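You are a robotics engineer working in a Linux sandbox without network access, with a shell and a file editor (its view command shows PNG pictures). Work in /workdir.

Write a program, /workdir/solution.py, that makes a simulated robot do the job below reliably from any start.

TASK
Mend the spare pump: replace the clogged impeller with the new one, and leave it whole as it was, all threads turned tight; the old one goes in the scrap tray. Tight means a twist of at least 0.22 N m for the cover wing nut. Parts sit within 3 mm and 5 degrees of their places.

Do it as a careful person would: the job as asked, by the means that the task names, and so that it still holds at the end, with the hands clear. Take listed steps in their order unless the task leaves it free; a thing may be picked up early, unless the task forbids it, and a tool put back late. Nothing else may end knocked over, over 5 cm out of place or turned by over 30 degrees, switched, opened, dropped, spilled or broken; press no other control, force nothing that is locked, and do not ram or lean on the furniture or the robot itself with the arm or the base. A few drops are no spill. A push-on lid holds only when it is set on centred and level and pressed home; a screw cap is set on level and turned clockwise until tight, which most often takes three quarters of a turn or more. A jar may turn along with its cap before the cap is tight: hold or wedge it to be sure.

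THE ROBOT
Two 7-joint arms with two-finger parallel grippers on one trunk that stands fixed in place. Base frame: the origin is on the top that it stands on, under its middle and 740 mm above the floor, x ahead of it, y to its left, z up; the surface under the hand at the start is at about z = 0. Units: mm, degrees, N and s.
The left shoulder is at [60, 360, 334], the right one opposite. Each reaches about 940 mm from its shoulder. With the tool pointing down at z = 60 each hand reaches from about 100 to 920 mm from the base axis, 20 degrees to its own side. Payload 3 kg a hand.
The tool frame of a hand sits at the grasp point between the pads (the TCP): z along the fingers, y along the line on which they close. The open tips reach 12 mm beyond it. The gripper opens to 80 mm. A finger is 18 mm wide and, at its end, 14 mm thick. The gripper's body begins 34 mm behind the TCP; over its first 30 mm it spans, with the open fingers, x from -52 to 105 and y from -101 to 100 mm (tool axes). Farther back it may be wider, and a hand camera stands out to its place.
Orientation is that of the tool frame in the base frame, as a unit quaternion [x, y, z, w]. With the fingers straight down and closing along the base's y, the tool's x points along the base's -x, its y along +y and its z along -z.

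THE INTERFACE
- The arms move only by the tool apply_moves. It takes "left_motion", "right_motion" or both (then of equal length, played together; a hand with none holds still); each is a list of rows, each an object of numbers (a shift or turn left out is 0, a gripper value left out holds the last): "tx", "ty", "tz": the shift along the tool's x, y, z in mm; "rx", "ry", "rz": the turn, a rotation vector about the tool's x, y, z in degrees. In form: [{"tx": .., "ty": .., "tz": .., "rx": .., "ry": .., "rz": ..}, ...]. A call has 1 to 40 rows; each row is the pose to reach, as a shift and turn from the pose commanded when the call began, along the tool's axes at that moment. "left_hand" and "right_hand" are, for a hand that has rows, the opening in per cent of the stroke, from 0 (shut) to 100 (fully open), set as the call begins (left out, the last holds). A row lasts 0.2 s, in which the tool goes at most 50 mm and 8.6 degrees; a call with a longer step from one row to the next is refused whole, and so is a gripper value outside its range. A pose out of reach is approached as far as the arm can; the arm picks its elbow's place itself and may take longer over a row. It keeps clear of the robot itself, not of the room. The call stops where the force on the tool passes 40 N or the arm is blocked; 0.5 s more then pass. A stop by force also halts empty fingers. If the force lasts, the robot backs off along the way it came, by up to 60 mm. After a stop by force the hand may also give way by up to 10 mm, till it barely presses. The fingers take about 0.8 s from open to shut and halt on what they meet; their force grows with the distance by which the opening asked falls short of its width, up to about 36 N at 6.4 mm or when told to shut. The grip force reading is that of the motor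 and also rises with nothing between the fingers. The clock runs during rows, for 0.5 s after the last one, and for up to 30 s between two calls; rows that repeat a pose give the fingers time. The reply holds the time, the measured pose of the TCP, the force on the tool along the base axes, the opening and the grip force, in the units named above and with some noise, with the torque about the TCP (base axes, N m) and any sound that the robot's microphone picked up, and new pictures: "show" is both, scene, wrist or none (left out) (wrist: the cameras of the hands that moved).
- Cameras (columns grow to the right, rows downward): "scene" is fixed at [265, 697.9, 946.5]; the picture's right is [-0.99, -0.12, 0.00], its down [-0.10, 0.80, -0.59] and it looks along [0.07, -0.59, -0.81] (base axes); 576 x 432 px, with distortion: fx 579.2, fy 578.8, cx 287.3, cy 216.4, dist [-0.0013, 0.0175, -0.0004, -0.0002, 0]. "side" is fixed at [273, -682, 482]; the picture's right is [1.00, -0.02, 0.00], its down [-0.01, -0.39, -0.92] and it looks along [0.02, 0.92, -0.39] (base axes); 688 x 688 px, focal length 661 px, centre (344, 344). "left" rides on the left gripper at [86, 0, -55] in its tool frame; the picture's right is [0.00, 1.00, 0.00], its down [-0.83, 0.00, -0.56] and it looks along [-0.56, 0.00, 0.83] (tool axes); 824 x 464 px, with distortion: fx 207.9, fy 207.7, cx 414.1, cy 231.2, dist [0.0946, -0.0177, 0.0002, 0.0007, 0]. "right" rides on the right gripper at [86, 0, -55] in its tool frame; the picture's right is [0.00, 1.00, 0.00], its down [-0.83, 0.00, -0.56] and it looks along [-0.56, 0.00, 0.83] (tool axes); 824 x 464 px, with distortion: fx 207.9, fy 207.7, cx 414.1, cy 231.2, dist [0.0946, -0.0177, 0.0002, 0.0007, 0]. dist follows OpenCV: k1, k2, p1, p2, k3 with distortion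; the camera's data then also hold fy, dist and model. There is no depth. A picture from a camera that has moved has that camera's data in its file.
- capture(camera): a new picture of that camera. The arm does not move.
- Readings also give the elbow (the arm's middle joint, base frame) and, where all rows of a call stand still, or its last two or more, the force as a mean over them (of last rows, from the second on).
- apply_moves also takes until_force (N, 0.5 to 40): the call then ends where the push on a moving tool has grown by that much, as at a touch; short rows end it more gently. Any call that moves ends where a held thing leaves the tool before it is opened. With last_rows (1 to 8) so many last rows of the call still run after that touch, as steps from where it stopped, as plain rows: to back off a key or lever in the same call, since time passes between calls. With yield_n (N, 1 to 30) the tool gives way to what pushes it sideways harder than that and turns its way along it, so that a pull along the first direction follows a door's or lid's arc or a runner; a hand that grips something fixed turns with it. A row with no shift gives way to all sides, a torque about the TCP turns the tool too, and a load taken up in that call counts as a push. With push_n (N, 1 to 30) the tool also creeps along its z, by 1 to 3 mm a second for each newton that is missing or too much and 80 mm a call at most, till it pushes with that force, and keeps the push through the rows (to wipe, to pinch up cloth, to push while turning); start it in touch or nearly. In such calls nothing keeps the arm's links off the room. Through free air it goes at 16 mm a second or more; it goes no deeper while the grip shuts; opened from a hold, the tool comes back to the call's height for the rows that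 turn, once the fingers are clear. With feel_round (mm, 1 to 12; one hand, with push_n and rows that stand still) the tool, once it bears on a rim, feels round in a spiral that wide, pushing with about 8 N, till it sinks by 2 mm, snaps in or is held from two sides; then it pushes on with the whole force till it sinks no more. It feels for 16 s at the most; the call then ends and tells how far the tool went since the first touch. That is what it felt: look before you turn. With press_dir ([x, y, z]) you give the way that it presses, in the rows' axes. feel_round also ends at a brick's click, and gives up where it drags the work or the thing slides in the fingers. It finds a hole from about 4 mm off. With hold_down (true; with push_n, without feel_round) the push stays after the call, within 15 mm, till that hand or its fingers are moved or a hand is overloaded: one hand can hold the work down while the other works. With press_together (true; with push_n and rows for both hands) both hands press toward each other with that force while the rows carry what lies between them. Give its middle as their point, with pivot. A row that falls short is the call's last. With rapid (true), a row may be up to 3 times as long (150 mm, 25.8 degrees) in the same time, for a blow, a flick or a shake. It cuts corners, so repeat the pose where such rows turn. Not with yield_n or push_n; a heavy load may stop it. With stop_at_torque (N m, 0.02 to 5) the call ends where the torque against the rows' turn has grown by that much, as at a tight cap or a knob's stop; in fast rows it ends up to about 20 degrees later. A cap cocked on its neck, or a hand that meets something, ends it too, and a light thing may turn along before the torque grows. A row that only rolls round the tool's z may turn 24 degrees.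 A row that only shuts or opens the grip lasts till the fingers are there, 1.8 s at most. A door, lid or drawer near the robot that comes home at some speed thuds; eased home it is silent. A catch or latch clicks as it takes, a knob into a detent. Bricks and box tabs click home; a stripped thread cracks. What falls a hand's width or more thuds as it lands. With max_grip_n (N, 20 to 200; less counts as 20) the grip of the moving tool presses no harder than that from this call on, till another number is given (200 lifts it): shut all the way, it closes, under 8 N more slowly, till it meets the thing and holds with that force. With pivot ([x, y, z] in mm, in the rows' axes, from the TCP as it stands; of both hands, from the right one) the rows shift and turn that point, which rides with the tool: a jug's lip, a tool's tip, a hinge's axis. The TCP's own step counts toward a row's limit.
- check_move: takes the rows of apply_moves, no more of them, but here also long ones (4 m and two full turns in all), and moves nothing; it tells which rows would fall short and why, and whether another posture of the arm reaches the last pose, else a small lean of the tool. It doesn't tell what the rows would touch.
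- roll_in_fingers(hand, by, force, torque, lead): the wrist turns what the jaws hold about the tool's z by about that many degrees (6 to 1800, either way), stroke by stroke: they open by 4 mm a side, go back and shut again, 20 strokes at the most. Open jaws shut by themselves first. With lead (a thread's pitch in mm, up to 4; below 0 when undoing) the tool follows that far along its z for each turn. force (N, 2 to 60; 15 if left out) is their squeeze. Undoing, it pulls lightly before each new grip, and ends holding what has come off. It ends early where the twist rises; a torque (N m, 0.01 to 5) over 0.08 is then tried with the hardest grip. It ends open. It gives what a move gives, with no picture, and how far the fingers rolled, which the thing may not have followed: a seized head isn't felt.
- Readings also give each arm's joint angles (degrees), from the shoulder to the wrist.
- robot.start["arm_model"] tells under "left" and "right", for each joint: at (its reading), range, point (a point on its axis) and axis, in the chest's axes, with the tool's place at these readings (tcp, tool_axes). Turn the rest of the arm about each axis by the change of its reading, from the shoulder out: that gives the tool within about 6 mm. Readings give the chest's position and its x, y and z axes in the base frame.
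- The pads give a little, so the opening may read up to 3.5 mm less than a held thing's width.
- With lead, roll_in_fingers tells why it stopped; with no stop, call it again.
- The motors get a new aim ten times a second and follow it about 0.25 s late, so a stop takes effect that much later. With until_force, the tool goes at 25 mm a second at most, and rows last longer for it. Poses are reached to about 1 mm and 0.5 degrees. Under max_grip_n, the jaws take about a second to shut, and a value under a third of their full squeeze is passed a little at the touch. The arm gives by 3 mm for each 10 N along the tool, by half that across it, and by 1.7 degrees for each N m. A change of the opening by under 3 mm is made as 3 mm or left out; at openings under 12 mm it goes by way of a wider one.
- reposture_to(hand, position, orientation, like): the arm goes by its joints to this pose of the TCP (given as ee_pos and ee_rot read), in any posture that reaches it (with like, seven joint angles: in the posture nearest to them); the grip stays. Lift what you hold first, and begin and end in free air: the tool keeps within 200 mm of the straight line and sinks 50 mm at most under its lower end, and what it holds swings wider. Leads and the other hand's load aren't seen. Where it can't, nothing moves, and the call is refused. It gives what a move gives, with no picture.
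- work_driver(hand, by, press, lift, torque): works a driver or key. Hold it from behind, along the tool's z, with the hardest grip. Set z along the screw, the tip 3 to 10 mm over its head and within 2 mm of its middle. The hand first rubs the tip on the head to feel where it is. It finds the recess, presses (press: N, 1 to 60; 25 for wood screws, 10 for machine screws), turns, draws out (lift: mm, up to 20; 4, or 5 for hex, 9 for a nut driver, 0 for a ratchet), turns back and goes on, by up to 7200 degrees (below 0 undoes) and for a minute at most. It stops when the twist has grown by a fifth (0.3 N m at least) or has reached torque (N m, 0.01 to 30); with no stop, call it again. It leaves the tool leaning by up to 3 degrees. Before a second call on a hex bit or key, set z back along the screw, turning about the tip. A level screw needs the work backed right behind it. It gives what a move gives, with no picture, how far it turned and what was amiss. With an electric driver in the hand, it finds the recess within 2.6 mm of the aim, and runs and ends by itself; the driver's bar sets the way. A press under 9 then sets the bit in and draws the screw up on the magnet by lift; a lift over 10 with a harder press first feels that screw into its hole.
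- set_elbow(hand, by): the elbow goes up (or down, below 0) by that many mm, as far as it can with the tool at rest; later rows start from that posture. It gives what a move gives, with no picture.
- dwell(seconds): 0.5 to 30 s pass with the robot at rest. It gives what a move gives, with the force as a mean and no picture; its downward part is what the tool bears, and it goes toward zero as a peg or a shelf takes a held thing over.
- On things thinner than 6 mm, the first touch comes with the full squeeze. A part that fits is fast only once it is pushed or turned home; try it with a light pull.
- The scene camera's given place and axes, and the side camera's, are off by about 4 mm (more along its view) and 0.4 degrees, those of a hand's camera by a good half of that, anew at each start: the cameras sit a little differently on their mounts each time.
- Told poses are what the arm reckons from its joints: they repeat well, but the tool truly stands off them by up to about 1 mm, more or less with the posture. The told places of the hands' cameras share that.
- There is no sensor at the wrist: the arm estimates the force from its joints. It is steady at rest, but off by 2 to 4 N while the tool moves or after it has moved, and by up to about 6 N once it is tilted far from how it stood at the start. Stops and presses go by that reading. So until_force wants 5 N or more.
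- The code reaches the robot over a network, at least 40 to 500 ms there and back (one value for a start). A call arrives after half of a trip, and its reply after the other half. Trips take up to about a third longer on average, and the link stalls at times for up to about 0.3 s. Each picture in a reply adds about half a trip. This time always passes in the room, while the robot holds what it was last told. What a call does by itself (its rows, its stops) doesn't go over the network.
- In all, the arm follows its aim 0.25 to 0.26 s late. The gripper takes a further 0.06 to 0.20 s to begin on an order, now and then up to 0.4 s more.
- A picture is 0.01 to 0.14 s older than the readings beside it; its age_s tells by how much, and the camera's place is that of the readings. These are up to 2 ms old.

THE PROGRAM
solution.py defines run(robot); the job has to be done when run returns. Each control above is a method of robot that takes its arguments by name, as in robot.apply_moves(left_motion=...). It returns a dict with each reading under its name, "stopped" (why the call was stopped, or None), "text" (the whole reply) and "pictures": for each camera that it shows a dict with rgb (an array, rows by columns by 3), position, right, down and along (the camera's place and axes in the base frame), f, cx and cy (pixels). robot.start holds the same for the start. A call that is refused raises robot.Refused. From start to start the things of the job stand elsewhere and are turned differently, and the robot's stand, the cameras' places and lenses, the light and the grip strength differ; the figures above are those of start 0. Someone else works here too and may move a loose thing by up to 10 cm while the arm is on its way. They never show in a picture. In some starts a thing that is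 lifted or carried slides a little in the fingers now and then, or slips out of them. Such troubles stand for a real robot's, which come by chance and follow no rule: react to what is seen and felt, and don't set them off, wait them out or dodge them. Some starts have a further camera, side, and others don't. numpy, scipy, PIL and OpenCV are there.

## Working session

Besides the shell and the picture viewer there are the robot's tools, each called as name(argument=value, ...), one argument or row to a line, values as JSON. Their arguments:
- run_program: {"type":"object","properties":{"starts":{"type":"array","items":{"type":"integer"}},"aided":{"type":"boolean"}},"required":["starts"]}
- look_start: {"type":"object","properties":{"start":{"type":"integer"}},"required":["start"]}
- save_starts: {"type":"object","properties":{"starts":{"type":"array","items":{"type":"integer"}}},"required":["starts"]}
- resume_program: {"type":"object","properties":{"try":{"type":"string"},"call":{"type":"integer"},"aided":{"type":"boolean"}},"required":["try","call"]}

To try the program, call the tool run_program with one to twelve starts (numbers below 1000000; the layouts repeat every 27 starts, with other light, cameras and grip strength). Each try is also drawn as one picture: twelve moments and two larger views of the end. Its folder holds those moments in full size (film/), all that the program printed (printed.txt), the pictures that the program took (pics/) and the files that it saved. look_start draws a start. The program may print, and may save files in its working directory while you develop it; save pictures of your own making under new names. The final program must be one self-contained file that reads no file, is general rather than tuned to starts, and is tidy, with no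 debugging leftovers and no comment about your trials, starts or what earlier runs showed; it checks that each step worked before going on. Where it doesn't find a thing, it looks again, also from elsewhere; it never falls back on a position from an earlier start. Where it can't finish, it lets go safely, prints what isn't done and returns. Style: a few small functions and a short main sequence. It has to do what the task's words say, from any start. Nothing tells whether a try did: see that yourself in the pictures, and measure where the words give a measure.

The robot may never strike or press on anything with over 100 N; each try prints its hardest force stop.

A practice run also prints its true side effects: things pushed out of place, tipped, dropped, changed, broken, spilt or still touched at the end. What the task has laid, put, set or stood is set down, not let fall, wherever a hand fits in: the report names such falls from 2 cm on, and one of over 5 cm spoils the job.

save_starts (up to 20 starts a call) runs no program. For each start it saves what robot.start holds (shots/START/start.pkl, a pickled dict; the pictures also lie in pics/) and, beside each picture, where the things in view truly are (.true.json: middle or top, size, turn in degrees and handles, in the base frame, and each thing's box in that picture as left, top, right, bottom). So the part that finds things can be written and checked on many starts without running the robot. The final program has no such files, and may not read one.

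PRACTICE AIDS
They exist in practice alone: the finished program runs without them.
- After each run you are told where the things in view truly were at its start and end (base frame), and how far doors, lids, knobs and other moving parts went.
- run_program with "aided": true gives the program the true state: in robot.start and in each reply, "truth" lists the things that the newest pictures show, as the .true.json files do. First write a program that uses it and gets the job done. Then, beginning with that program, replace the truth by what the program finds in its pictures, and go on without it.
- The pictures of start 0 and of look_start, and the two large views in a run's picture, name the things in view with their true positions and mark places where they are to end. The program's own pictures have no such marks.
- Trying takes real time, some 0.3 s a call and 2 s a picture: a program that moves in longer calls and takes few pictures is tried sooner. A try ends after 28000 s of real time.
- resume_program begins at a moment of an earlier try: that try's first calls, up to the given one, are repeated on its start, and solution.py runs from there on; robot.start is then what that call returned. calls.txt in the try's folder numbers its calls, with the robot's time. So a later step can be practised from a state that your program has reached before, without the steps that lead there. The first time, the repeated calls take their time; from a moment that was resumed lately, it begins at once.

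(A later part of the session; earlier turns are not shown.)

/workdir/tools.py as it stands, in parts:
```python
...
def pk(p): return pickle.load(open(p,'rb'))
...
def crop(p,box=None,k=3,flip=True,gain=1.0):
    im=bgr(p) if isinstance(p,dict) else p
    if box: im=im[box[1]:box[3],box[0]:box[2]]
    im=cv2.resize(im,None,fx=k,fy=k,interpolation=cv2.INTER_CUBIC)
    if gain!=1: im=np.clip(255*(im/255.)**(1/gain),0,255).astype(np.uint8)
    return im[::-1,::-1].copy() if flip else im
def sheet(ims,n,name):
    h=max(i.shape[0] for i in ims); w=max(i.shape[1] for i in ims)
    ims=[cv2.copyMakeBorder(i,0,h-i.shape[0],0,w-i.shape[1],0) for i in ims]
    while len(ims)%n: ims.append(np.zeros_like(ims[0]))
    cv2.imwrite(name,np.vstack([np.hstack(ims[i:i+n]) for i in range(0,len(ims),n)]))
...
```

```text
truly, at the end (base frame, mm): new impeller middle [144.0, -96.0, 15.0], turned 146.0 degrees; pump cover middle [195.0, 150.0, 106.0], turned -90.0 degrees; shaft cap middle [195.0, 150.0, 105.0], turned -90.0 degrees; cover wing nut middle [195.0, 218.0, 105.0], turned -90.0 degrees; cover wing nut middle [195.0, 82.0, 105.0], turned -90.0 degrees; scrap top [278.0, -72.0, 4.0], turned -98.0 degrees; scrap tray middle [278.0, -72.0, 14.0], turned -98.0 degrees; penlight middle [140.0, -210.0, 11.0], turned 1.0 degrees; grease tub middle [-20.0, -170.0, 35.0], turned -86.0 degrees; spare pump body middle [208.0, 150.0, 53.0], turned -90.0 degrees
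to       t=0.8 p=[424.5, 463.9, 400.4] d=[0.  0.  0.4] e=[0.1 0.  0. ] F=[-0.8, -0.5, -1.1] M=[-0.03, -0.14, -0.04] gap=80.0 gf=0.0 q7=-14.7 
to       t=1.8 p=[481.9, -53.7, 400.4] d=[-0.4 -0.1  0.4] e=[-0.   0.  -0.1] F=[-0.6, 1.0, 1.8] M=[0.08, 0.02, -0.13] gap=80.0 gf=0.0 q7=35.5 
to       t=5.0 p=[300.2, -230.6, 400.0] d=[ 0.2 -0.6  0. ] e=[-0.2  0.  90.2] F=[0.2, 0.4, 1.9] M=[0.11, 0.11, -0.13] gap=80.0 gf=0.0 q7=-52.1 
to       t=8.1 p=[299.8, 229.2, 400.3] d=[-0.2 -0.8  0.3] e=[  0.3   0.3 -90.3] F=[-0.5, -0.8, -1.0] M=[0.09, -0.07, 0.13] gap=80.0 gf=0.1 q7=-64.7 
reposture_to t=14.3 p=[-297.6, 870.1, 290.6] d=[-597.6  640.1 -109.4] e=[  0.2   0.1 125.1] F=[-0.4, -0.6, 0.3] M=[0.11, 0.01, 0.19] gap=80.0 gf=0.0 q7=0.5 
parked   t=14.3 p=[-297.6, 870.1, 290.6] d=[0. 0. 0.] e=[  0.2   0.1 125.1] F=[-0.4, -0.6, 0.3] M=[0.11, 0.01, 0.19] gap=80.0 gf=0.0 q7=[-126.2, 15.0, 1.3, 105.0, -0.6, 60.1, 0.5] 
to       t=16.9 p=[255.0, 49.8, 399.9] d=[ 0.  -0.2 -0.1] e=[ 0.   0.1 19.9] F=[-0.9, -0.2, 0.8] M=[0.04, -0.17, -0.07] gap=80.0 gf=0.0 q7=36.4 
to       t=19.8 p=[194.8, 150.2, 300.2] d=[-0.2  0.2  0.2] e=[ 0.2  0.2 90. ] F=[-0.6, -0.2, 1.1] M=[0.01, -0.04, 0.16] gap=80.0 gf=0.0 q7=-15.7 
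to       t=21.8 p=[194.6, 149.9, 175.6] d=[-0.4 -0.1  0.6] e=[ 0.2  0.2 89.8] F=[-1.1, 0.6, 0.7] M=[-0.18, -0.06, -0.04] gap=80.0 gf=0.0 q7=-8.4 
to       t=25.3 p=[194.7, 149.9, 175.1] d=[-0.3 -0.1  0.1] e=[ -0.1  -0.1 170. ] F=[0.9, -0.1, 2.0] M=[-0.03, 0.23, -0.14] gap=80.0 gf=0.0 q7=-85.5 
to       t=28.7 p=[195.3, 149.6, 175.4] d=[ 0.3 -0.4  0.4] e=[ 0.  -0.3 89.8] F=[-1.7, -0.2, 1.4] M=[0.08, -0.19, -0.19] gap=80.0 gf=0.1 q7=-8.2 
to       t=31.8 p=[194.9, 149.7, 175.3] d=[-0.1 -0.3  0.3] e=[0.2 0.1 9.9] F=[-1.2, -1.3, 1.0] M=[-0.02, -0.16, -0.01] gap=80.0 gf=0.0 q7=69.6 
to       t=35.1 p=[194.5, 149.2, 220.9] d=[-0.5 -0.8  0.9] e=[-0.  -0.3 90.2] F=[-0.2, 0.0, 1.9] M=[0.0, 0.04, -0.12] gap=80.0 gf=0.1 q7=-12.1 
SCAN pump [195. 150. 106.] imp [144.0, -96.0, 15.0] -60:ok -40:ok -20:ok 0:ok 20:ok 40:ok 60:ok 80:ok 100:ok 120:ok 140:ok 160:ok 180:ok 200:ok 220:ok 240:J3:30/0 260:B3:116/0
SCAN far 0:ok 15:ok 30:B3:8/0 45:B3:9/0 60:B3:8/0 75:ok 90:ok 105:ok 120:ok 135:ok 150:ok 165:ok 180:ok 195:ok 210:B3:9/0 225:B3:9/0
to       t=44.5 p=[173.4, -96.7, 260.0] d=[-0.6 -0.7  0. ] e=[-0.1 -0.6 90. ] F=[0.1, 0.5, 0.9] M=[-0.07, 0.19, -0.08] gap=80.0 gf=0.0 q7=-34.1

start 16: the program ran to its end; ended at 40 s after 55 calls; force stops 0; side effects: none; picture: runs/017_start16/film.png
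truly, at the start (base frame, mm): new impeller middle [99.0, -2.0, 15.0], turned -4.0 degrees; pump cover middle [295.0, 200.0, 106.0], turned -90.0 degrees; shaft cap middle [295.0, 200.0, 105.0], turned -90.0 degrees; cover wing nut middle [295.0, 268.0, 105.0], turned -90.0 degrees; cover wing nut middle [295.0, 132.0, 105.0], turned -90.0 degrees; scrap top [410.0, -9.0, 4.0], turned -41.0 degrees; pump leaflet middle [667.0, 192.0, 133.0], turned -85.0 degrees; scrap tray middle [410.0, -9.0, 14.0], turned -41.0 degrees; spare pump body middle [308.0, 200.0, 53.0], turned -90.0 degrees
truly, at the end (base frame, mm): new impeller middle [99.0, -2.0, 15.0], turned -4.0 degrees; pump cover middle [295.0, 200.0, 106.0], turned -90.0 degrees; shaft cap middle [295.0, 200.0, 105.0], turned -90.0 degrees; cover wing nut middle [295.0, 268.0, 105.0], turned -90.0 degrees; cover wing nut middle [295.0, 132.0, 105.0], turned -90.0 degrees; scrap top [410.0, -9.0, 4.0], turned -41.0 degrees; grease tub middle [80.0, -120.0, 35.0], turned -86.0 degrees; penlight middle [240.0, -160.0, 11.0], turned 1.0 degrees; spare pump body middle [308.0, 200.0, 53.0], turned -90.0 degrees; scrap tray middle [410.0, -9.0, 14.0], turned -41.0 degrees
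to       t=1.0 p=[444.3, 416.5, 400.2] d=[ 0.  -0.1  0.2] e=[-0.  -0.1  0.1] F=[0.2, 0.2, -1.3] M=[-0.13, 0.14, -0.21] gap=80.1 gf=0.0 q7=-8.0 
to       t=2.0 p=[597.5, -9.4, 399.7] d=[-0.3 -0.8 -0.3] e=[0.  0.  0.2] F=[-0.3, 0.6, -0.9] M=[-0.26, 0.02, 0.1] gap=80.1 gf=0.0 q7=33.8 
to       t=5.0 p=[299.9, -230.6, 399.3] d=[-0.1 -0.6 -0.7] e=[-0.2 -0.2 90.4] F=[0.0, -0.4, 0.9] M=[-0.05, -0.14, 0.18] gap=80.1 gf=0.0 q7=-57.1 
to       t=8.1 p=[299.5, 229.7, 400.2] d=[-0.5 -0.3  0.2] e=[  0.1   0.2 -90.1] F=[-0.9, 0.8, 0.3] M=[-0.19, 0.14, -0.1] gap=80.1 gf=0.1 q7=-63.0 
reposture_to t=13.9 p=[-297.8, 870.3, 290.2] d=[-597.8  640.3 -109.8] e=[  0.   0. 125.] F=[-0.6, 0.0, -0.3] M=[-0.25, 0.07, -0.01] gap=80.1 gf=0.0 q7=0.3 
parked   t=13.9 p=[-297.8, 870.3, 290.2] d=[0. 0. 0.] e=[  0.   0. 125.] F=[-0.6, 0.0, -0.3] M=[-0.25, 0.07, -0.01] gap=80.1 gf=0.0 q7=[-126.8, 15.0, 1.9, 105.0, -0.5, 60.0, 0.3] 
to       t=16.4 p=[354.8, 100.2, 399.6] d=[-0.2  0.2 -0.4] e=[ 0.1 -0.  19.9] F=[-2.9, 0.4, 1.0] M=[-0.03, -0.32, 0.1] gap=80.1 gf=0.1 q7=36.3 
to       t=19.1 p=[295.1, 200.4, 299.4] d=[ 0.1  0.4 -0.6] e=[ 0.2 -0.  90.2] F=[-2.6, 1.7, 0.8] M=[-0.12, -0.27, 0.1] gap=80.1 gf=0.1 q7=-16.7 
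to       t=20.9 p=[295.8, 199.7, 174.3] d=[ 0.8 -0.3 -0.7] e=[ 0.1 -0.1 90. ] F=[-1.5, 0.3, 0.2] M=[0.0, -0.15, 0.23] gap=80.1 gf=0.1 q7=-11.3 
to       t=24.1 p=[295.2, 200.0, 174.7] d=[ 0.2  0.  -0.3] e=[ -0.1   0.2 169.7] F=[-2.4, 1.2, -0.5] M=[-0.08, -0.21, 0.16] gap=80.1 gf=0.1 q7=-84.5 
to       t=27.3 p=[295.3, 200.1, 174.6] d=[ 0.3  0.1 -0.4] e=[ 0.1 -0.1 89.7] F=[-1.2, 0.7, 0.4] M=[-0.15, -0.25, 0.17] gap=80.1 gf=0.0 q7=-11.0 
to       t=30.3 p=[295.1, 200.1, 174.9] d=[ 0.1  0.1 -0.1] e=[-0.1  0.   9.9] F=[-0.6, 0.8, 0.3] M=[-0.18, -0.06, 0.24] gap=80.1 gf=0.1 q7=63.8 
to       t=33.4 p=[295.0, 199.6, 220.3] d=[ 0.  -0.4  0.3] e=[-0.2  0.1 90.2] F=[-2.7, 1.6, 0.1] M=[-0.22, -0.35, 0.26] gap=80.1 gf=0.2 q7=-13.9 
SCAN pump [295. 200. 106.] imp [99.0, -2.0, 15.0] -60:B3:191/2 -40:J3:69/0 -20:B3:27/0 0:B3:137/0 20:B3:24/0 40:ok 60:B3:34/0 80:B3:122/0 100:B3:122/0 120:B3:34/0 140:ok 160:ok 180:ok 200:ok 220:ok 240:B3:34/0 260:B3:125/0
SCAN far 0:ok 15:ok 30:ok 45:ok 60:ok 75:ok 90:ok 105:ok 120:ok 135:ok 150:ok 165:ok 180:ok 195:ok 210:ok 225:ok
to       t=39.3 p=[129.5, -2.0, 260.0] d=[0.5 0.  0. ] e=[-0.2 -0.1 89.8] F=[-3.5, 0.5, 0.4] M=[0.01, -0.24, 0.15] gap=80.1 gf=0.0 q7=-27.2

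start 18: the program ran to its end; ended at 43 s after 55 calls; force stops 0; side effects: none; picture: runs/017_start18/film.png
truly, at the start (base frame, mm): new impeller middle [85.0, 133.0, 15.0], turned 31.0 degrees; pump cover middle [245.0, 150.0, 106.0], turned -90.0 degrees; shaft cap middle [245.0, 150.0, 105.0], turned -90.0 degrees; cover wing nut middle [245.0, 218.0, 105.0], turned -90.0 degrees; cover wing nut middle [245.0, 82.0, 105.0], turned -90.0 degrees; scrap top [347.0, -90.0, 4.0], turned -84.0 degrees; pump leaflet middle [544.0, 104.0, 133.0], turned -92.0 degrees; scrap tray middle [347.0, -90.0, 14.0], turned -84.0 degrees
truly, at the end (base frame, mm): new impeller middle [85.0, 133.0, 15.0], turned 31.0 degrees; pump cover middle [245.0, 150.0, 106.0], turned -90.0 degrees; shaft cap middle [245.0, 150.0, 105.0], turned -90.0 degrees; cover wing nut middle [245.0, 218.0, 105.0], turned -90.0 degrees; cover wing nut middle [245.0, 82.0, 105.0], turned -90.0 degrees; scrap top [347.0, -90.0, 4.0], turned -84.0 degrees; spare pump body middle [258.0, 150.0, 53.0], turned -90.0 degrees; grease tub middle [30.0, -170.0, 35.0], turned -86.0 degrees; scrap tray middle [347.0, -90.0, 14.0], turned -84.0 degrees; penlight middle [190.0, -210.0, 11.0], turned 1.0 degrees
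to       t=0.8 p=[474.6, 464.6, 400.4] d=[-0.1 -0.1  0.4] e=[ 0.  -0.2  0. ] F=[2.8, -0.9, 0.5] M=[0.15, 0.26, 0.0] gap=80.0 gf=0.0 q7=-13.6 
to       t=1.7 p=[563.1, -18.1, 400.4] d=[-0.1 -0.1  0.4] e=[0. 0. 0.] F=[0.6, 0.1, -1.7] M=[-0.07, 0.2, -0.22] gap=80.0 gf=0.0 q7=34.8 
to       t=4.8 p=[299.2, -230.0, 400.1] d=[-0.8  0.   0.1] e=[ 0.1 -0.1 90.2] F=[1.9, 0.9, 2.3] M=[-0.08, 0.32, -0.17] gap=80.0 gf=0.1 q7=-55.2 
to       t=7.9 p=[299.2, 230.6, 400.2] d=[-0.8  0.6  0.2] e=[ -0.    0.2 -90.2] F=[0.3, 0.5, 0.4] M=[-0.02, 0.04, -0.01] gap=80.0 gf=0.0 q7=-65.4 
reposture_to t=14.0 p=[-297.5, 870.4, 290.4] d=[-597.5  640.4 -109.6] e=[  0.1   0.1 125.1] F=[1.9, 0.3, 1.0] M=[0.04, 0.09, 0.02] gap=80.0 gf=0.1 q7=0.5 
parked   t=14.0 p=[-297.5, 870.4, 290.4] d=[0. 0. 0.] e=[  0.1   0.1 125.1] F=[1.9, 0.3, 1.0] M=[0.04, 0.09, 0.02] gap=80.0 gf=0.1 q7=[-126.6, 15.0, 1.8, 105.0, -0.6, 60.0, 0.5] 
to       t=16.5 p=[304.9, 50.7, 399.7] d=[-0.1  0.7 -0.3] e=[-0.3  0.1 19.7] F=[-1.6, -2.4, -0.1] M=[0.15, 0.06, 0.07] gap=80.0 gf=0.1 q7=33.2 
to       t=19.4 p=[245.1, 150.2, 299.8] d=[ 0.1  0.2 -0.2] e=[ 0.1  0.1 90. ] F=[-1.1, -1.8, 1.6] M=[0.18, -0.18, -0.05] gap=80.0 gf=0.0 q7=-19.4 
to       t=21.4 p=[244.7, 150.1, 174.6] d=[-0.3  0.1 -0.4] e=[ 0.1  0.1 89.8] F=[-0.2, -0.2, 0.2] M=[0.04, 0.12, -0.2] gap=80.0 gf=0.0 q7=-12.1 
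to       t=24.7 p=[245.2, 150.1, 174.8] d=[ 0.2  0.1 -0.2] e=[ -0.    0.2 169.8] F=[0.1, -0.2, 1.3] M=[-0.06, 0.22, -0.07] gap=80.0 gf=0.1 q7=-87.8 
to       t=28.1 p=[245.1, 149.7, 175.3] d=[ 0.1 -0.3  0.3] e=[-0.   0.2 89.8] F=[-0.2, -0.1, -0.6] M=[-0.09, 0.0, -0.1] gap=80.0 gf=0.1 q7=-12.1 
to       t=31.2 p=[245.0, 149.8, 174.9] d=[ 0.  -0.2 -0.1] e=[ 0.1 -0.   9.9] F=[-1.3, -0.3, 1.9] M=[-0.11, 0.05, -0.03] gap=80.0 gf=0.1 q7=65.2 
to       t=34.3 p=[244.6, 149.7, 220.3] d=[-0.4 -0.3  0.3] e=[ 0.2 -0.2 90.2] F=[-0.5, -0.7, -1.1] M=[0.04, 0.18, -0.06] gap=80.0 gf=0.1 q7=-16.0 
SCAN pump [245. 150. 106.] imp [85.0, 133.0, 15.0] -60:B2:0/15 -40:B3:167/0 -20:B3:55/0 0:ok 20:ok 40:ok 60:ok 80:ok 100:ok 120:ok 140:ok 160:ok 180:ok 200:ok 220:ok 240:ok 260:ok
SCAN far 0:ok 15:ok 30:ok 45:ok 60:ok 75:ok 90:ok 105:ok 120:ok 135:ok 150:ok 165:ok 180:ok 195:ok 210:ok 225:ok
to       t=42.2 p=[114.5, 132.6, 260.2] d=[-0.5 -0.4  0.2] e=[ 0.1 -0.2 89.8] F=[0.7, 0.5, 1.2] M=[-0.14, 0.17, -0.14] gap=80.0 gf=0.1 q7=-9.2

start 20: the program ran to its end; ended at 42 s after 55 calls; force stops 0; side effects: none; picture: runs/017_start20/film.png
truly, at the start (base frame, mm): new impeller middle [283.0, 391.0, 15.0], turned 68.0 degrees; pump cover middle [295.0, 200.0, 106.0], turned -90.0 degrees; shaft cap middle [295.0, 200.0, 105.0], turned -90.0 degrees; cover wing nut middle [295.0, 268.0, 105.0], turned -90.0 degrees; cover wing nut middle [295.0, 132.0, 105.0], turned -90.0 degrees; clogged impeller middle [295.0, 200.0, 81.0], turned -90.0 degrees; scrap top [263.0, -27.0, 4.0], turned -76.0 degrees; pump leaflet middle [588.0, 293.0, 133.0], turned -86.0 degrees; spare pump body middle [308.0, 200.0, 53.0], turned -90.0 degrees; scrap tray middle [263.0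, -27.0, 14.0], turned -76.0 degrees
truly, at the end (base frame, mm): new impeller middle [283.0, 391.0, 15.0], turned 68.0 degrees; pump cover middle [295.0, 200.0, 106.0], turned -90.0 degrees; shaft cap middle [295.0, 200.0, 105.0], turned -90.0 degrees; cover wing nut middle [295.0, 268.0, 105.0], turned -90.0 degrees; cover wing nut middle [295.0, 132.0, 105.0], turned -90.0 degrees; clogged impeller middle [295.0, 200.0, 81.0], turned -90.0 degrees; scrap top [263.0, -27.0, 4.0], turned -76.0 degrees; spare pump body middle [308.0, 200.0, 53.0], turned -90.0 degrees; pump leaflet middle [588.0, 293.0, 133.0], turned -86.0 degrees
to       t=0.8 p=[378.0, 557.8, 399.6] d=[ 0.5 -0.1 -0.4] e=[0. 0. 0.] F=[0.9, 0.4, 0.9] M=[-0.01, 0.08, 0.06] gap=80.1 gf=0.0 q7=-29.9 
to       t=1.9 p=[538.4, 106.2, 399.7] d=[-0.4 -0.2 -0.3] e=[0. 0. 0.] F=[-0.7, -0.7, -2.1] M=[0.08, -0.07, 0.05] gap=80.1 gf=0.0 q7=45.3 
to       t=5.0 p=[299.2, -230.0, 399.6] d=[-0.8 -0.  -0.4] e=[-0.  -0.5 90.2] F=[0.4, -0.1, -0.4] M=[0.16, 0.23, -0.1] gap=80.1 gf=0.0 q7=-53.5 
to       t=8.0 p=[299.3, 229.7, 399.7] d=[-0.7 -0.3 -0.3] e=[ -0.    0.2 -90.4] F=[0.7, 0.4, -0.6] M=[-0.01, 0.14, -0.02] gap=80.1 gf=0.0 q7=-71.3 
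reposture_to t=14.4 p=[-297.4, 870.7, 290.7] d=[-597.4  640.7 -109.3] e=[ -0.1  -0.1 124.8] F=[1.7, 0.4, -0.4] M=[0.05, 0.08, -0.09] gap=80.1 gf=0.0 q7=-0.2 
parked   t=14.4 p=[-297.4, 870.7, 290.7] d=[0. 0. 0.] e=[ -0.1  -0.1 124.8] F=[1.7, 0.4, -0.4] M=[0.05, 0.08, -0.09] gap=80.1 gf=0.0 q7=[-125.6, 14.9, 0.6, 105.1, 0.0, 59.9, -0.2] 
to       t=17.0 p=[354.8, 100.2, 399.9] d=[-0.2  0.2 -0.1] e=[-0.2 -0.1 20. ] F=[-1.5, -0.7, -1.6] M=[0.16, -0.27, -0.03] gap=80.1 gf=0.2 q7=36.7 
to       t=19.8 p=[294.6, 199.8, 300.1] d=[-0.4 -0.2  0.1] e=[-0.1 -0.1 90. ] F=[0.4, -0.8, -1.0] M=[0.36, 0.06, 0.08] gap=80.1 gf=0.1 q7=-17.8 
to       t=21.7 p=[294.6, 199.5, 174.8] d=[-0.4 -0.5 -0.2] e=[-0.2  0.  90. ] F=[0.8, 0.2, -0.1] M=[0.04, 0.18, 0.03] gap=80.1 gf=0.0 q7=-13.8 
to       t=25.0 p=[295.1, 199.9, 174.7] d=[ 0.1 -0.1 -0.3] e=[ -0.2  -0.  170.2] F=[-0.7, -1.0, -0.5] M=[0.11, -0.04, 0.06] gap=80.1 gf=0.1 q7=-88.4 
to       t=28.3 p=[294.5, 199.6, 175.1] d=[-0.5 -0.4  0.1] e=[-0.2 -0.  89.8] F=[0.3, -0.6, -1.0] M=[0.12, -0.01, -0.12] gap=80.1 gf=0.1 q7=-13.5 
to       t=31.4 p=[294.4, 199.8, 174.6] d=[-0.6 -0.2 -0.4] e=[ 0.1 -0.1  9.9] F=[0.1, 0.1, -0.8] M=[0.14, 0.07, -0.16] gap=80.1 gf=0.2 q7=62.0 
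to       t=34.5 p=[294.6, 199.9, 220.0] d=[-0.4 -0.1  0. ] e=[-0.2 -0.1 90.2] F=[-0.3, -0.3, -2.0] M=[0.06, 0.04, -0.1] gap=80.1 gf=0.0 q7=-15.7 
SCAN pump [295. 200. 106.] imp [283.0, 391.0, 15.0] -60:O2:0/15 -40:O3:191/0 -20:ok 0:ok 20:ok 40:O1:39/5 60:O1:34/3 80:O1:25/1 100:O1:12/0 120:ok 140:ok 160:ok 180:ok 200:ok 220:ok 240:ok 260:O2:0/20
SCAN far 0:ok 15:ok 30:ok 45:ok 60:ok 75:ok 90:ok 105:ok 120:ok 135:ok 150:ok 165:ok 180:ok 195:ok 210:ok 225:ok
to       t=41.8 p=[312.5, 390.4, 260.1] d=[-0.5 -0.6  0.1] e=[-0.1 -0.1 89.8] F=[0.1, -0.4, -2.1] M=[0.23, -0.06, -0.12] gap=80.1 gf=0.0 q7=-13.7

start 21: the program ran to its end; ended at 40 s after 55 calls; force stops 0; side effects: none; picture: runs/017_start21/film.png
truly, at the start (base frame, mm): new impeller middle [101.0, 132.0, 15.0], turned -164.0 degrees; pump cover middle [245.0, 200.0, 106.0], turned -90.0 degrees; shaft cap middle [245.0, 200.0, 105.0], turned -90.0 degrees; cover wing nut middle [245.0, 268.0, 105.0], turned -90.0 degrees; cover wing nut middle [245.0, 132.0, 105.0], turned -90.0 degrees; scrap top [322.0, -37.0, 4.0], turned -92.0 degrees; pump leaflet middle [598.0, 201.0, 133.0], turned -104.0 degrees; scrap tray middle [322.0, -37.0, 14.0], turned -92.0 degrees; spare pump body middle [258.0, 200.0, 53.0], turned -90.0 degrees
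truly, at the end (base frame, mm): new impeller middle [101.0, 132.0, 15.0], turned -164.0 degrees; pump cover middle [245.0, 200.0, 106.0], turned -90.0 degrees; shaft cap middle [245.0, 200.0, 105.0], turned -90.0 degrees; cover wing nut middle [245.0, 268.0, 105.0], turned -90.0 degrees; cover wing nut middle [245.0, 132.0, 105.0], turned -90.0 degrees; scrap top [322.0, -37.0, 4.0], turned -92.0 degrees; spare pump body middle [258.0, 200.0, 53.0], turned -90.0 degrees; grease tub middle [30.0, -120.0, 35.0], turned -86.0 degrees; scrap tray middle [322.0, -37.0, 14.0], turned -92.0 degrees; penlight middle [190.0, -160.0, 11.0], turned 1.0 degrees
to       t=0.8 p=[436.7, 487.0, 400.3] d=[ 0.5 -0.4  0.3] e=[0. 0. 0.] F=[0.7, -1.6, 0.0] M=[0.12, 0.18, 0.17] gap=80.0 gf=0.0 q7=-17.7 
to       t=2.0 p=[551.2, 94.7, 399.8] d=[-0.6  0.  -0.2] e=[0.  0.  0.2] F=[-1.8, -0.8, -0.4] M=[0.14, -0.24, -0.03] gap=80.0 gf=0.0 q7=43.6 
to       t=5.2 p=[298.7, -229.4, 399.4] d=[-1.3  0.6 -0.6] e=[-0.1 -0.1 90. ] F=[-1.1, -2.6, -1.0] M=[0.21, -0.21, 0.02] gap=80.0 gf=0.1 q7=-53.6 
to       t=8.3 p=[299.4, 229.1, 400.2] d=[-0.6 -0.9  0.2] e=[ -0.1   0.1 -90. ] F=[2.2, 1.3, -0.9] M=[-0.14, 0.29, 0.03] gap=80.0 gf=0.0 q7=-66.8 
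reposture_to t=13.9 p=[-298.5, 870.1, 290.4] d=[-598.5  640.1 -109.6] e=[ -0.1   0.2 125. ] F=[1.3, -0.5, -1.7] M=[0.05, 0.3, 0.01] gap=80.0 gf=0.1 q7=-0.3 
parked   t=13.9 p=[-298.5, 870.1, 290.4] d=[0. 0. 0.] e=[ -0.1   0.2 125. ] F=[1.3, -0.5, -1.7] M=[0.05, 0.3, 0.01] gap=80.0 gf=0.1 q7=[-125.3, 15.1, 0.2, 104.8, 0.1, 60.3, -0.3] 
to       t=16.3 p=[305.0, 101.3, 399.6] d=[ 0.   1.3 -0.4] e=[ 0.1  0.3 19.7] F=[-3.4, -1.7, -2.4] M=[0.09, -0.37, 0.03] gap=80.0 gf=0.0 q7=39.4 
to       t=18.9 p=[244.1, 200.8, 299.8] d=[-0.9  0.8 -0.2] e=[-0.2  0.3 90.2] F=[-0.7, -1.7, -0.4] M=[0.15, -0.08, 0.17] gap=80.0 gf=0.0 q7=-13.4 
to       t=20.8 p=[244.7, 200.8, 174.9] d=[-0.3  0.8 -0.1] e=[-0.2  0.2 89.8] F=[-1.4, 1.3, 0.0] M=[-0.19, -0.07, 0.12] gap=80.0 gf=0.0 q7=-7.5 
to       t=24.0 p=[244.4, 200.8, 175.0] d=[-0.6  0.8  0. ] e=[ -0.    0.1 170.2] F=[-1.3, 0.4, -1.5] M=[-0.02, -0.07, 0.11] gap=80.0 gf=0.0 q7=-82.7 
to       t=27.3 p=[244.7, 200.5, 174.6] d=[-0.3  0.5 -0.4] e=[-0.2  0.1 90. ] F=[-1.4, 2.2, -1.2] M=[-0.15, 0.04, 0.01] gap=80.0 gf=0.0 q7=-8.0 
to       t=30.3 p=[244.5, 200.6, 174.6] d=[-0.5  0.6 -0.4] e=[-0.1  0.2 10. ] F=[-2.7, 1.4, -1.7] M=[0.07, -0.26, 0.0] gap=80.0 gf=0.0 q7=67.2 
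to       t=33.5 p=[244.9, 200.5, 219.8] d=[-0.1  0.5 -0.2] e=[ 0.2  0.  90. ] F=[-4.0, 0.6, -1.5] M=[-0.04, -0.3, -0.08] gap=80.0 gf=0.1 q7=-11.0 
SCAN pump [245. 200. 106.] imp [101.0, 132.0, 15.0] -60:B2:0/8 -40:B3:143/0 -20:ok 0:ok 20:ok 40:ok 60:ok 80:ok 100:ok 120:ok 140:ok 160:ok 180:ok 200:ok 220:ok 240:ok 260:ok
SCAN far 0:ok 15:ok 30:ok 45:ok 60:ok 75:ok 90:ok 105:ok 120:ok 135:ok 150:ok 165:ok 180:ok 195:ok 210:ok 225:ok
to       t=39.5 p=[130.5, 132.5, 259.4] d=[-0.5  0.5 -0.6] e=[ 0.  -0.2 89.8] F=[-3.6, 2.4, -1.5] M=[-0.34, -0.36, 0.22] gap=80.0 gf=0.1 q7=-10.4

start 22: the program ran to its end; ended at 45 s after 55 calls; force stops 0; side effects: none; picture: runs/017_start22/film.png
truly, at the start (base frame, mm): new impeller middle [119.0, -12.0, 15.0], turned 7.0 degrees; pump cover middle [245.0, 150.0, 106.0], turned -90.0 degrees; shaft cap middle [245.0, 150.0, 105.0], turned -90.0 degrees; cover wing nut middle [245.0, 218.0, 105.0], turned -90.0 degrees; cover wing nut middle [245.0, 82.0, 105.0], turned -90.0 degrees; scrap top [280.0, -49.0, 4.0], turned -117.0 degrees; pump leaflet middle [521.0, 234.0, 133.0], turned -98.0 degrees
truly, at the end (base frame, mm): new impeller middle [119.0, -12.0, 15.0], turned 7.0 degrees; pump cover middle [245.0, 150.0, 106.0], turned -90.0 degrees; shaft cap middle [245.0, 150.0, 105.0], turned -90.0 degrees; cover wing nut middle [245.0, 218.0, 105.0], turned -90.0 degrees; cover wing nut middle [245.0, 82.0, 105.0], turned -90.0 degrees; scrap top [280.0, -49.0, 4.0], turned -117.0 degrees; scrap tray middle [280.0, -49.0, 14.0], turned -117.0 degrees; spare pump body middle [258.0, 150.0, 53.0], turned -90.0 degrees; grease tub middle [30.0, -170.0, 35.0], turned -86.0 degrees; penlight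 middle [190.0, -210.0, 11.0], turned 1.0 degrees
to       t=0.9 p=[469.5, 472.7, 400.5] d=[ 0.1 -0.3  0.5] e=[ 0.  -0.1  0. ] F=[0.6, 1.1, -1.0] M=[-0.03, -0.05, -0.04] gap=80.0 gf=0.1 q7=-14.8 
to       t=1.8 p=[484.9, 20.7, 399.7] d=[ 0.2  0.2 -0.3] e=[-0.1  0.   0.1] F=[0.6, -1.2, 0.6] M=[0.02, 0.16, 0.18] gap=80.0 gf=0.1 q7=41.9 
to       t=4.9 p=[299.7, -229.9, 399.5] d=[-0.3  0.1 -0.5] e=[-0.2 -0.1 90.4] F=[1.7, -1.7, -2.6] M=[0.14, 0.3, -0.12] gap=80.0 gf=0.1 q7=-51.8 
to       t=8.0 p=[299.7, 229.9, 400.1] d=[-0.3 -0.1  0.1] e=[  0.2   0.3 -90.2] F=[2.1, -0.9, 0.2] M=[0.03, 0.07, -0.24] gap=80.0 gf=0.0 q7=-65.8 
reposture_to t=14.3 p=[-298.1, 870.3, 290.2] d=[-598.1  640.3 -109.8] e=[  0.    0.  124.9] F=[0.4, 0.1, -1.1] M=[0.18, -0.07, -0.23] gap=80.0 gf=0.0 q7=-0.1 
parked   t=14.3 p=[-298.1, 870.3, 290.2] d=[0. 0. 0.] e=[  0.    0.  124.9] F=[0.4, 0.1, -1.1] M=[0.18, -0.07, -0.23] gap=80.0 gf=0.0 q7=[-125.7, 15.0, 0.7, 105.0, -0.2, 59.9, -0.1] 
to       t=16.8 p=[305.1, 50.0, 399.7] d=[ 0.1  0.  -0.3] e=[ 0.2  0.1 19.7] F=[0.9, -1.0, -2.0] M=[-0.01, 0.13, 0.0] gap=80.0 gf=0.2 q7=34.3 
to       t=19.6 p=[244.6, 150.5, 299.9] d=[-0.4  0.5 -0.1] e=[ 0.   0.2 90.3] F=[0.9, -2.0, -1.1] M=[0.17, 0.16, -0.07] gap=80.0 gf=0.0 q7=-19.6 
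to       t=21.7 p=[245.0, 150.0, 175.4] d=[0.  0.  0.4] e=[-0.1  0.1 90. ] F=[0.7, -1.5, -2.6] M=[0.15, 0.05, -0.02] gap=80.0 gf=0.0 q7=-13.7 
to       t=25.1 p=[244.8, 150.4, 175.1] d=[-0.2  0.4  0.1] e=[  0.1   0.1 170. ] F=[0.6, -0.8, -1.4] M=[0.06, 0.11, -0.01] gap=80.0 gf=0.1 q7=-90.8 
to       t=28.6 p=[244.8, 150.2, 175.3] d=[-0.2  0.2  0.3] e=[ 0.2  0.  90. ] F=[-0.4, -1.5, -1.9] M=[0.02, 0.02, 0.04] gap=80.0 gf=0.0 q7=-14.0 
to       t=31.7 p=[244.8, 150.2, 175.3] d=[-0.2  0.2  0.3] e=[-0.  -0.1  9.9] F=[1.0, -1.0, -1.5] M=[0.0, 0.15, 0.03] gap=80.0 gf=0.0 q7=63.9 
to       t=35.0 p=[245.5, 149.7, 220.8] d=[ 0.5 -0.3  0.8] e=[ 0.2 -0.2 90.3] F=[1.4, 0.1, -2.5] M=[0.01, 0.22, -0.17] gap=80.0 gf=0.0 q7=-17.2 
SCAN pump [245. 150. 106.] imp [119.0, -12.0, 15.0] -60:B3:79/0 -40:J3:68/0 -20:B3:21/0 0:B3:46/0 20:ok 40:ok 60:ok 80:B3:36/0 100:B3:36/0 120:ok 140:ok 160:ok 180:ok 200:ok 220:ok 240:B3:15/0 260:B3:36/0
SCAN far 0:ok 15:ok 30:ok 45:ok 60:ok 75:ok 90:ok 105:ok 120:ok 135:ok 150:ok 165:ok 180:ok 195:ok 210:ok 225:ok
to       t=44.2 p=[149.0, -12.4, 259.5] d=[ 0.  -0.4 -0.5] e=[ 0.  -0.3 89.9] F=[1.7, -0.5, -2.6] M=[0.09, 0.39, -0.02] gap=80.0 gf=0.1 q7=-25.0

start 24: the program ran to its end; ended at 36 s after 55 calls; force stops 0; side effects: none; picture: runs/017_start24/film.png
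truly, at the start (base frame, mm): new impeller middle [112.0, 3.0, 15.0], turned -72.0 degrees; pump cover middle [245.0, 150.0, 106.0], turned -90.0 degrees; cover wing nut middle [245.0, 218.0, 105.0], turned -90.0 degrees; cover wing nut middle [245.0, 82.0, 105.0], turned -90.0 degrees; scrap top [441.0, -77.0, 4.0], turned -120.0 degrees; pump leaflet middle [505.0, 270.0, 133.0], turned -100.0 degrees; scrap tray middle [441.0, -77.0, 14.0], turned -120.0 degrees
truly, at the end (base frame, mm): new impeller middle [112.0, 3.0, 15.0], turned -72.0 degrees; pump cover middle [245.0, 150.0, 106.0], turned -90.0 degrees; shaft cap middle [245.0, 150.0, 105.0], turned -90.0 degrees; cover wing nut middle [245.0, 218.0, 105.0], turned -90.0 degrees; cover wing nut middle [245.0, 82.0, 105.0], turned -90.0 degrees; scrap top [441.0, -77.0, 4.0], turned -120.0 degrees; spare pump body middle [258.0, 150.0, 53.0], turned -90.0 degrees; grease tub middle [30.0, -170.0, 35.0], turned -86.0 degrees; penlight middle [190.0, -210.0, 11.0], turned 1.0 degrees; scrap tray middle [441.0, -77.0, 14.0], turned -120.0 degrees
to       t=1.5 p=[475.1, 411.9, 399.9] d=[-0.4  0.  -0.1] e=[0.  0.1 0. ] F=[2.8, 0.7, -1.0] M=[-0.26, 0.23, 0.0] gap=79.9 gf=0.2 q7=-7.1 
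to       t=2.5 p=[587.1, -8.9, 400.0] d=[-0.4 -0.2  0. ] e=[0. 0. 0.] F=[-0.9, -1.3, -1.6] M=[0.13, 0.13, 0.01] gap=79.9 gf=0.0 q7=34.4 
to       t=5.6 p=[299.8, -230.5, 399.4] d=[-0.2 -0.5 -0.6] e=[ 0.   0.2 90.2] F=[-0.1, -1.8, -1.0] M=[-0.01, 0.12, -0.06] gap=79.9 gf=0.0 q7=-56.4 
to       t=8.6 p=[299.5, 229.9, 399.6] d=[-0.5 -0.1 -0.4] e=[  0.    0.  -90.2] F=[2.0, 0.3, 1.5] M=[-0.14, 0.18, -0.11] gap=79.9 gf=0.0 q7=-63.5 
reposture_to t=14.1 p=[-297.8, 870.0, 290.4] d=[-597.8  640.  -109.6] e=[ -0.1   0.1 125. ] F=[2.2, 1.8, -0.7] M=[-0.01, 0.22, -0.04] gap=79.9 gf=0.0 q7=-0.5 
parked   t=14.1 p=[-297.8, 870.0, 290.4] d=[0. 0. 0.] e=[ -0.1   0.1 125. ] F=[2.2, 1.8, -0.7] M=[-0.01, 0.22, -0.04] gap=79.9 gf=0.0 q7=[-123.4, 15.0, -1.8, 105.0, 0.7, 60.1, -0.5] 
to       t=16.4 p=[305.4, 49.8, 400.5] d=[ 0.4 -0.2  0.5] e=[ 0.1 -0.1 19.8] F=[0.6, -0.1, -2.5] M=[0.04, 0.18, 0.0] gap=79.9 gf=0.1 q7=32.1 
to       t=18.9 p=[245.3, 150.4, 299.6] d=[ 0.3  0.4 -0.4] e=[ 0.2  0.3 90.3] F=[-1.1, 0.5, -2.1] M=[-0.06, 0.05, -0.08] gap=79.9 gf=0.1 q7=-19.5 
to       t=20.6 p=[244.9, 150.0, 175.4] d=[-0.1  0.   0.4] e=[ 0.2  0.2 90. ] F=[-0.1, -3.2, -2.9] M=[0.26, 0.21, -0.07] gap=79.9 gf=0.0 q7=-11.8 
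to       t=23.6 p=[244.6, 149.9, 175.7] d=[-0.4 -0.1  0.7] e=[ -0.    0.1 169.9] F=[-1.8, 1.5, -2.4] M=[-0.15, 0.0, -0.06] gap=79.9 gf=0.0 q7=-87.3 
to       t=26.7 p=[245.4, 149.5, 175.1] d=[ 0.4 -0.5  0.1] e=[ 0.2 -0.1 89.8] F=[-1.1, -0.1, -1.5] M=[-0.06, 0.08, -0.07] gap=79.9 gf=0.1 q7=-11.9 
to       t=29.7 p=[245.0, 149.6, 175.0] d=[ 0.  -0.4  0. ] e=[0.1 0.1 9.9] F=[-0.3, -0.6, -1.3] M=[0.03, 0.1, -0.03] gap=79.9 gf=0.2 q7=65.5 
to       t=32.6 p=[245.2, 149.6, 220.3] d=[ 0.2 -0.4  0.3] e=[ 0.2 -0.2 90.1] F=[0.0, 0.0, -3.4] M=[0.03, 0.21, 0.03] gap=79.9 gf=0.1 q7=-15.8 
SCAN pump [245. 150. 106.] imp [112.0, 3.0, 15.0] -60:B3:166/0 -40:J3:75/0 -20:B3:16/0 0:B3:76/0 20:B3:27/0 40:ok 60:ok 80:B3:58/0 100:B3:63/0 120:ok 140:ok 160:ok 180:ok 200:ok 220:ok 240:ok 260:B3:63/0
SCAN far 0:ok 15:ok 30:ok 45:ok 60:ok 75:ok 90:ok 105:ok 120:ok 135:ok 150:ok 165:ok 180:ok 195:ok 210:ok 225:ok
to       t=36.2 p=[142.2, 3.1, 260.5] d=[0.2 0.1 0.5] e=[-0.1 -0.2 90. ] F=[-0.8, 0.1, -3.2] M=[-0.06, 0.12, -0.05] gap=79.9 gf=0.0 q7=-27.4

start 25: the program ran to its end; ended at 55 s after 55 calls; force stops 0; side effects: none; picture: runs/017_start25/film.png
truly, at the start (base frame, mm): new impeller middle [239.0, -28.0, 15.0], turned -1.0 degrees; pump cover middle [295.0, -200.0, 106.0], turned -90.0 degrees; shaft cap middle [295.0, -200.0, 105.0], turned -90.0 degrees; cover wing nut middle [295.0, -132.0, 105.0], turned -90.0 degrees; cover wing nut middle [295.0, -268.0, 105.0], turned -90.0 degrees; scrap top [484.0, -371.0, 4.0], turned -88.0 degrees; pump leaflet middle [670.0, -173.0, 133.0], turned -88.0 degrees; penlight middle [240.0, -560.0, 11.0], turned 1.0 degrees; scrap tray middle [484.0, -371.0, 14.0], turned -88.0 degrees
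truly, at the end (base frame, mm): new impeller middle [239.0, -28.0, 15.0], turned -1.0 degrees; pump cover middle [295.0, -200.0, 106.0], turned -90.0 degrees; cover wing nut middle [295.0, -132.0, 105.0], turned -90.0 degrees; cover wing nut middle [295.0, -268.0, 105.0], turned -90.0 degrees; scrap top [484.0, -371.0, 4.0], turned -88.0 degrees; spare pump body middle [309.0, -200.0, 53.0], turned -90.0 degrees
to       t=1.0 p=[543.1, -22.8, 400.0] d=[-0.2 -0.1  0. ] e=[-0.   0.  -0.1] F=[-0.4, -0.6, -0.6] M=[0.18, -0.1, -0.26] gap=80.0 gf=0.0 q7=38.8 
to       t=2.1 p=[403.7, -514.7, 400.1] d=[-0.1 -0.3  0.1] e=[0.  0.1 0.1] F=[-0.2, -0.2, 1.1] M=[0.18, -0.05, 0.03] gap=80.0 gf=0.0 q7=-23.1 
to       t=5.3 p=[300.1, 229.8, 399.8] d=[ 0.1 -0.2 -0.2] e=[ -0.2  -0.2 -90. ] F=[0.0, -0.7, -0.2] M=[0.07, -0.31, -0.12] gap=80.0 gf=0.1 q7=-53.4 
to       t=8.8 p=[299.6, -229.3, 399.8] d=[-0.4  0.7 -0.2] e=[-0.1  0.2 89.9] F=[1.6, -0.4, -0.4] M=[0.14, 0.02, -0.07] gap=80.0 gf=0.1 q7=-68.3 
reposture_to t=15.9 p=[-298.3, -870.3, 290.5] d=[-598.3 -640.3 -109.5] e=[  -0.    -0.3 -125.3] F=[0.8, 0.7, 0.0] M=[0.24, 0.28, -0.03] gap=80.0 gf=0.1 q7=0.3 
parked   t=15.9 p=[-298.3, -870.3, 290.5] d=[0. 0. 0.] e=[  -0.    -0.3 -125.3] F=[0.8, 0.7, 0.0] M=[0.24, 0.28, -0.03] gap=80.0 gf=0.1 q7=[-125.5, 15.0, 0.4, 105.1, -0.1, 59.8, 0.3] 
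to       t=18.6 p=[355.2, -101.0, 400.0] d=[ 0.2 -1.   0. ] e=[  0.2   0.3 -19.8] F=[-0.1, 0.3, 0.4] M=[-0.04, 0.11, 0.06] gap=80.0 gf=0.1 q7=36.9 
to       t=21.9 p=[295.0, -200.0, 299.6] d=[ 0.   0.  -0.4] e=[ -0.    0.2 -90.2] F=[0.5, 0.8, -0.6] M=[0.01, -0.08, 0.12] gap=80.0 gf=0.1 q7=-17.9 
to       t=24.4 p=[294.6, -200.7, 174.6] d=[-0.4 -0.7 -0.4] e=[ -0.2   0.  -90. ] F=[-0.8, 0.8, -2.0] M=[-0.08, -0.19, 0.08] gap=80.0 gf=0.2 q7=-13.1 
to       t=28.2 p=[294.8, -200.4, 174.8] d=[-0.2 -0.4 -0.2] e=[  -0.1   -0.1 -169.9] F=[-0.4, 0.8, 0.0] M=[0.05, -0.23, -0.12] gap=80.0 gf=0.1 q7=-87.9 
to       t=32.1 p=[295.4, -200.2, 175.0] d=[ 0.4 -0.2  0. ] e=[ -0.3   0.  -89.7] F=[-1.5, 0.2, -0.6] M=[-0.07, -0.34, 0.05] gap=80.0 gf=0.1 q7=-13.6 
to       t=35.5 p=[295.0, -200.2, 174.9] d=[ 0.  -0.2 -0.1] e=[-0.1  0.2 -9.9] F=[-1.2, 0.9, -1.1] M=[0.04, -0.31, 0.09] gap=80.0 gf=0.0 q7=61.7 
to       t=39.1 p=[295.3, -200.4, 220.2] d=[ 0.3 -0.4  0.2] e=[  0.    0.  -90.2] F=[-0.3, 0.1, -1.2] M=[0.03, -0.15, 0.01] gap=80.0 gf=0.1 q7=-15.6 
SCAN pump [ 295. -200.  106.] imp [239.0, -28.0, 15.0] -60:ok -40:ok -20:ok 0:ok 20:ok 40:ok 60:ok 80:ok 100:ok 120:ok 140:ok 160:ok 180:ok 200:ok 220:ok 240:ok 260:ok
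SCAN far 0:ok 15:ok 30:ok 45:ok 60:ok 75:ok 90:ok 105:ok 120:ok 135:ok 150:ok 165:ok 180:ok 195:ok 210:ok 225:ok
to       t=54.1 p=[269.1, -28.6, 259.5] d=[ 0.1 -0.6 -0.5] e=[  0.1  -0.2 -89.8] F=[-0.6, -0.5, -2.1] M=[0.11, -0.26, 0.03] gap=80.0 gf=0.2 q7=-34.2

start 32: the program ran to its end; ended at 53 s after 55 calls; force stops 0; side effects: none; picture: runs/017_start32/film.png
truly, at the start (base frame, mm): new impeller middle [239.0, 53.0, 15.0], turned 13.0 degrees; pump cover middle [295.0, 200.0, 106.0], turned -90.0 degrees; shaft cap middle [295.0, 200.0, 105.0], turned -90.0 degrees; cover wing nut middle [295.0, 268.0, 105.0], turned -90.0 degrees; cover wing nut middle [295.0, 132.0, 105.0], turned -90.0 degrees; scrap top [409.0, -72.0, 4.0], turned -106.0 degrees; pump leaflet middle [532.0, 278.0, 133.0], turned -94.0 degrees; scrap tray middle [409.0, -72.0, 14.0], turned -106.0 degrees; spare pump body middle [308.0, 200.0, 53.0], turned -90.0 degrees
truly, at the end (base frame, mm): new impeller middle [239.0, 53.0, 15.0], turned 13.0 degrees; pump cover middle [295.0, 200.0, 106.0], turned -90.0 degrees; shaft cap middle [295.0, 200.0, 105.0], turned -90.0 degrees; cover wing nut middle [295.0, 268.0, 105.0], turned -90.0 degrees; cover wing nut middle [295.0, 132.0, 105.0], turned -90.0 degrees; scrap top [409.0, -72.0, 4.0], turned -106.0 degrees; spare pump body middle [308.0, 200.0, 53.0], turned -90.0 degrees; scrap tray middle [409.0, -72.0, 14.0], turned -106.0 degrees; penlight middle [240.0, -160.0, 11.0], turned 1.0 degrees; grease tub middle [80.0, -120.0, 35.0], turned -86.0 degrees; pump leaflet middle [532.0, 278.0, 133.0], turned -94.0 degrees
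to       t=1.0 p=[507.0, 446.8, 400.3] d=[0.2 0.2 0.3] e=[0.  0.  0.1] F=[1.0, 1.0, 0.1] M=[-0.02, 0.17, 0.01] gap=79.9 gf=0.1 q7=-10.6 
to       t=2.4 p=[534.3, 43.1, 400.5] d=[-0.3 -0.3  0.5] e=[0.  0.  0.1] F=[0.0, 1.1, -1.4] M=[-0.18, -0.13, 0.0] gap=79.9 gf=0.2 q7=41.1 
to       t=5.8 p=[299.4, -230.0, 399.6] d=[-0.6 -0.  -0.4] e=[ 0.2 -0.1 89.8] F=[0.5, 0.8, -0.4] M=[-0.14, -0.03, 0.05] gap=79.9 gf=0.1 q7=-53.6 
to       t=9.0 p=[299.3, 230.5, 400.5] d=[-0.7  0.5  0.5] e=[  0.2   0.1 -90.3] F=[3.4, 0.6, -0.3] M=[-0.08, 0.37, 0.13] gap=79.9 gf=0.0 q7=-65.2 
reposture_to t=16.0 p=[-298.4, 870.6, 290.0] d=[-598.4  640.6 -110. ] e=[  0.1   0.1 125.1] F=[0.4, 2.3, -0.7] M=[0.05, 0.1, 0.11] gap=79.9 gf=0.1 q7=0.4 
parked   t=16.0 p=[-298.4, 870.6, 290.0] d=[0. 0. 0.] e=[  0.1   0.1 125.1] F=[0.4, 2.3, -0.7] M=[0.05, 0.1, 0.11] gap=79.9 gf=0.1 q7=[-126.4, 15.1, 1.5, 104.8, -0.6, 60.2, 0.4] 
to       t=18.8 p=[354.6, 100.4, 400.2] d=[-0.4  0.4  0.2] e=[-0.2  0.2 19.9] F=[0.0, -1.9, -1.0] M=[0.2, -0.07, -0.01] gap=79.9 gf=0.1 q7=36.7 
to       t=22.1 p=[295.0, 200.6, 300.6] d=[0.  0.6 0.6] e=[-0.1  0.2 89.8] F=[-0.4, -0.2, -0.1] M=[0.05, -0.25, -0.2] gap=79.9 gf=0.1 q7=-17.4 
to       t=24.6 p=[295.0, 200.1, 174.3] d=[ 0.   0.1 -0.7] e=[-0.1  0.2 89.8] F=[-0.8, -0.2, 0.2] M=[-0.1, -0.23, 0.12] gap=79.9 gf=0.0 q7=-12.6 
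to       t=28.3 p=[294.9, 200.3, 174.6] d=[-0.1  0.3 -0.4] e=[ -0.    0.1 169.9] F=[-0.2, -0.8, 0.3] M=[-0.03, -0.1, 0.08] gap=79.9 gf=0.1 q7=-87.7 
to       t=32.0 p=[295.0, 199.6, 174.4] d=[ 0.  -0.4 -0.6] e=[ 0.1 -0.2 89.9] F=[-1.2, 0.5, 0.4] M=[-0.04, -0.26, -0.06] gap=79.9 gf=0.1 q7=-13.6 
to       t=35.3 p=[295.5, 200.2, 174.8] d=[ 0.5  0.2 -0.2] e=[-0.2  0.1  9.8] F=[0.2, -0.7, -0.3] M=[-0.17, 0.0, -0.02] gap=79.9 gf=0.0 q7=62.1 
to       t=38.9 p=[294.9, 199.6, 220.1] d=[-0.1 -0.4  0.1] e=[ 0.   0.3 90.2] F=[-0.9, -0.1, -0.9] M=[0.0, -0.37, -0.14] gap=79.9 gf=0.1 q7=-15.6 
SCAN pump [295. 200. 106.] imp [239.0, 53.0, 15.0] -60:ok -40:ok -20:ok 0:ok 20:ok 40:ok 60:ok 80:ok 100:ok 120:ok 140:ok 160:ok 180:ok 200:ok 220:ok 240:ok 260:ok
SCAN far 0:ok 15:ok 30:ok 45:ok 60:ok 75:ok 90:ok 105:ok 120:ok 135:ok 150:ok 165:ok 180:ok 195:ok 210:ok 225:ok
to       t=52.3 p=[269.3, 52.9, 260.0] d=[ 0.3 -0.1  0. ] e=[ 0.  -0.2 90. ] F=[-0.4, 1.7, 0.2] M=[-0.24, -0.15, -0.04] gap=79.9 gf=0.2 q7=-31.3
```

```bash
cd /workdir && python3 -c "
from tools import *
ims=[]
for s in (22,16):
  for n in ('sL','sR','s2','s3','c0','i0'):
    ims.append(crop(pk(f'runs/017_start{s}/{n}.pkl'),None,0.8))
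sheet(ims,3,'v/a.png')"
```

```text
(no output)
```

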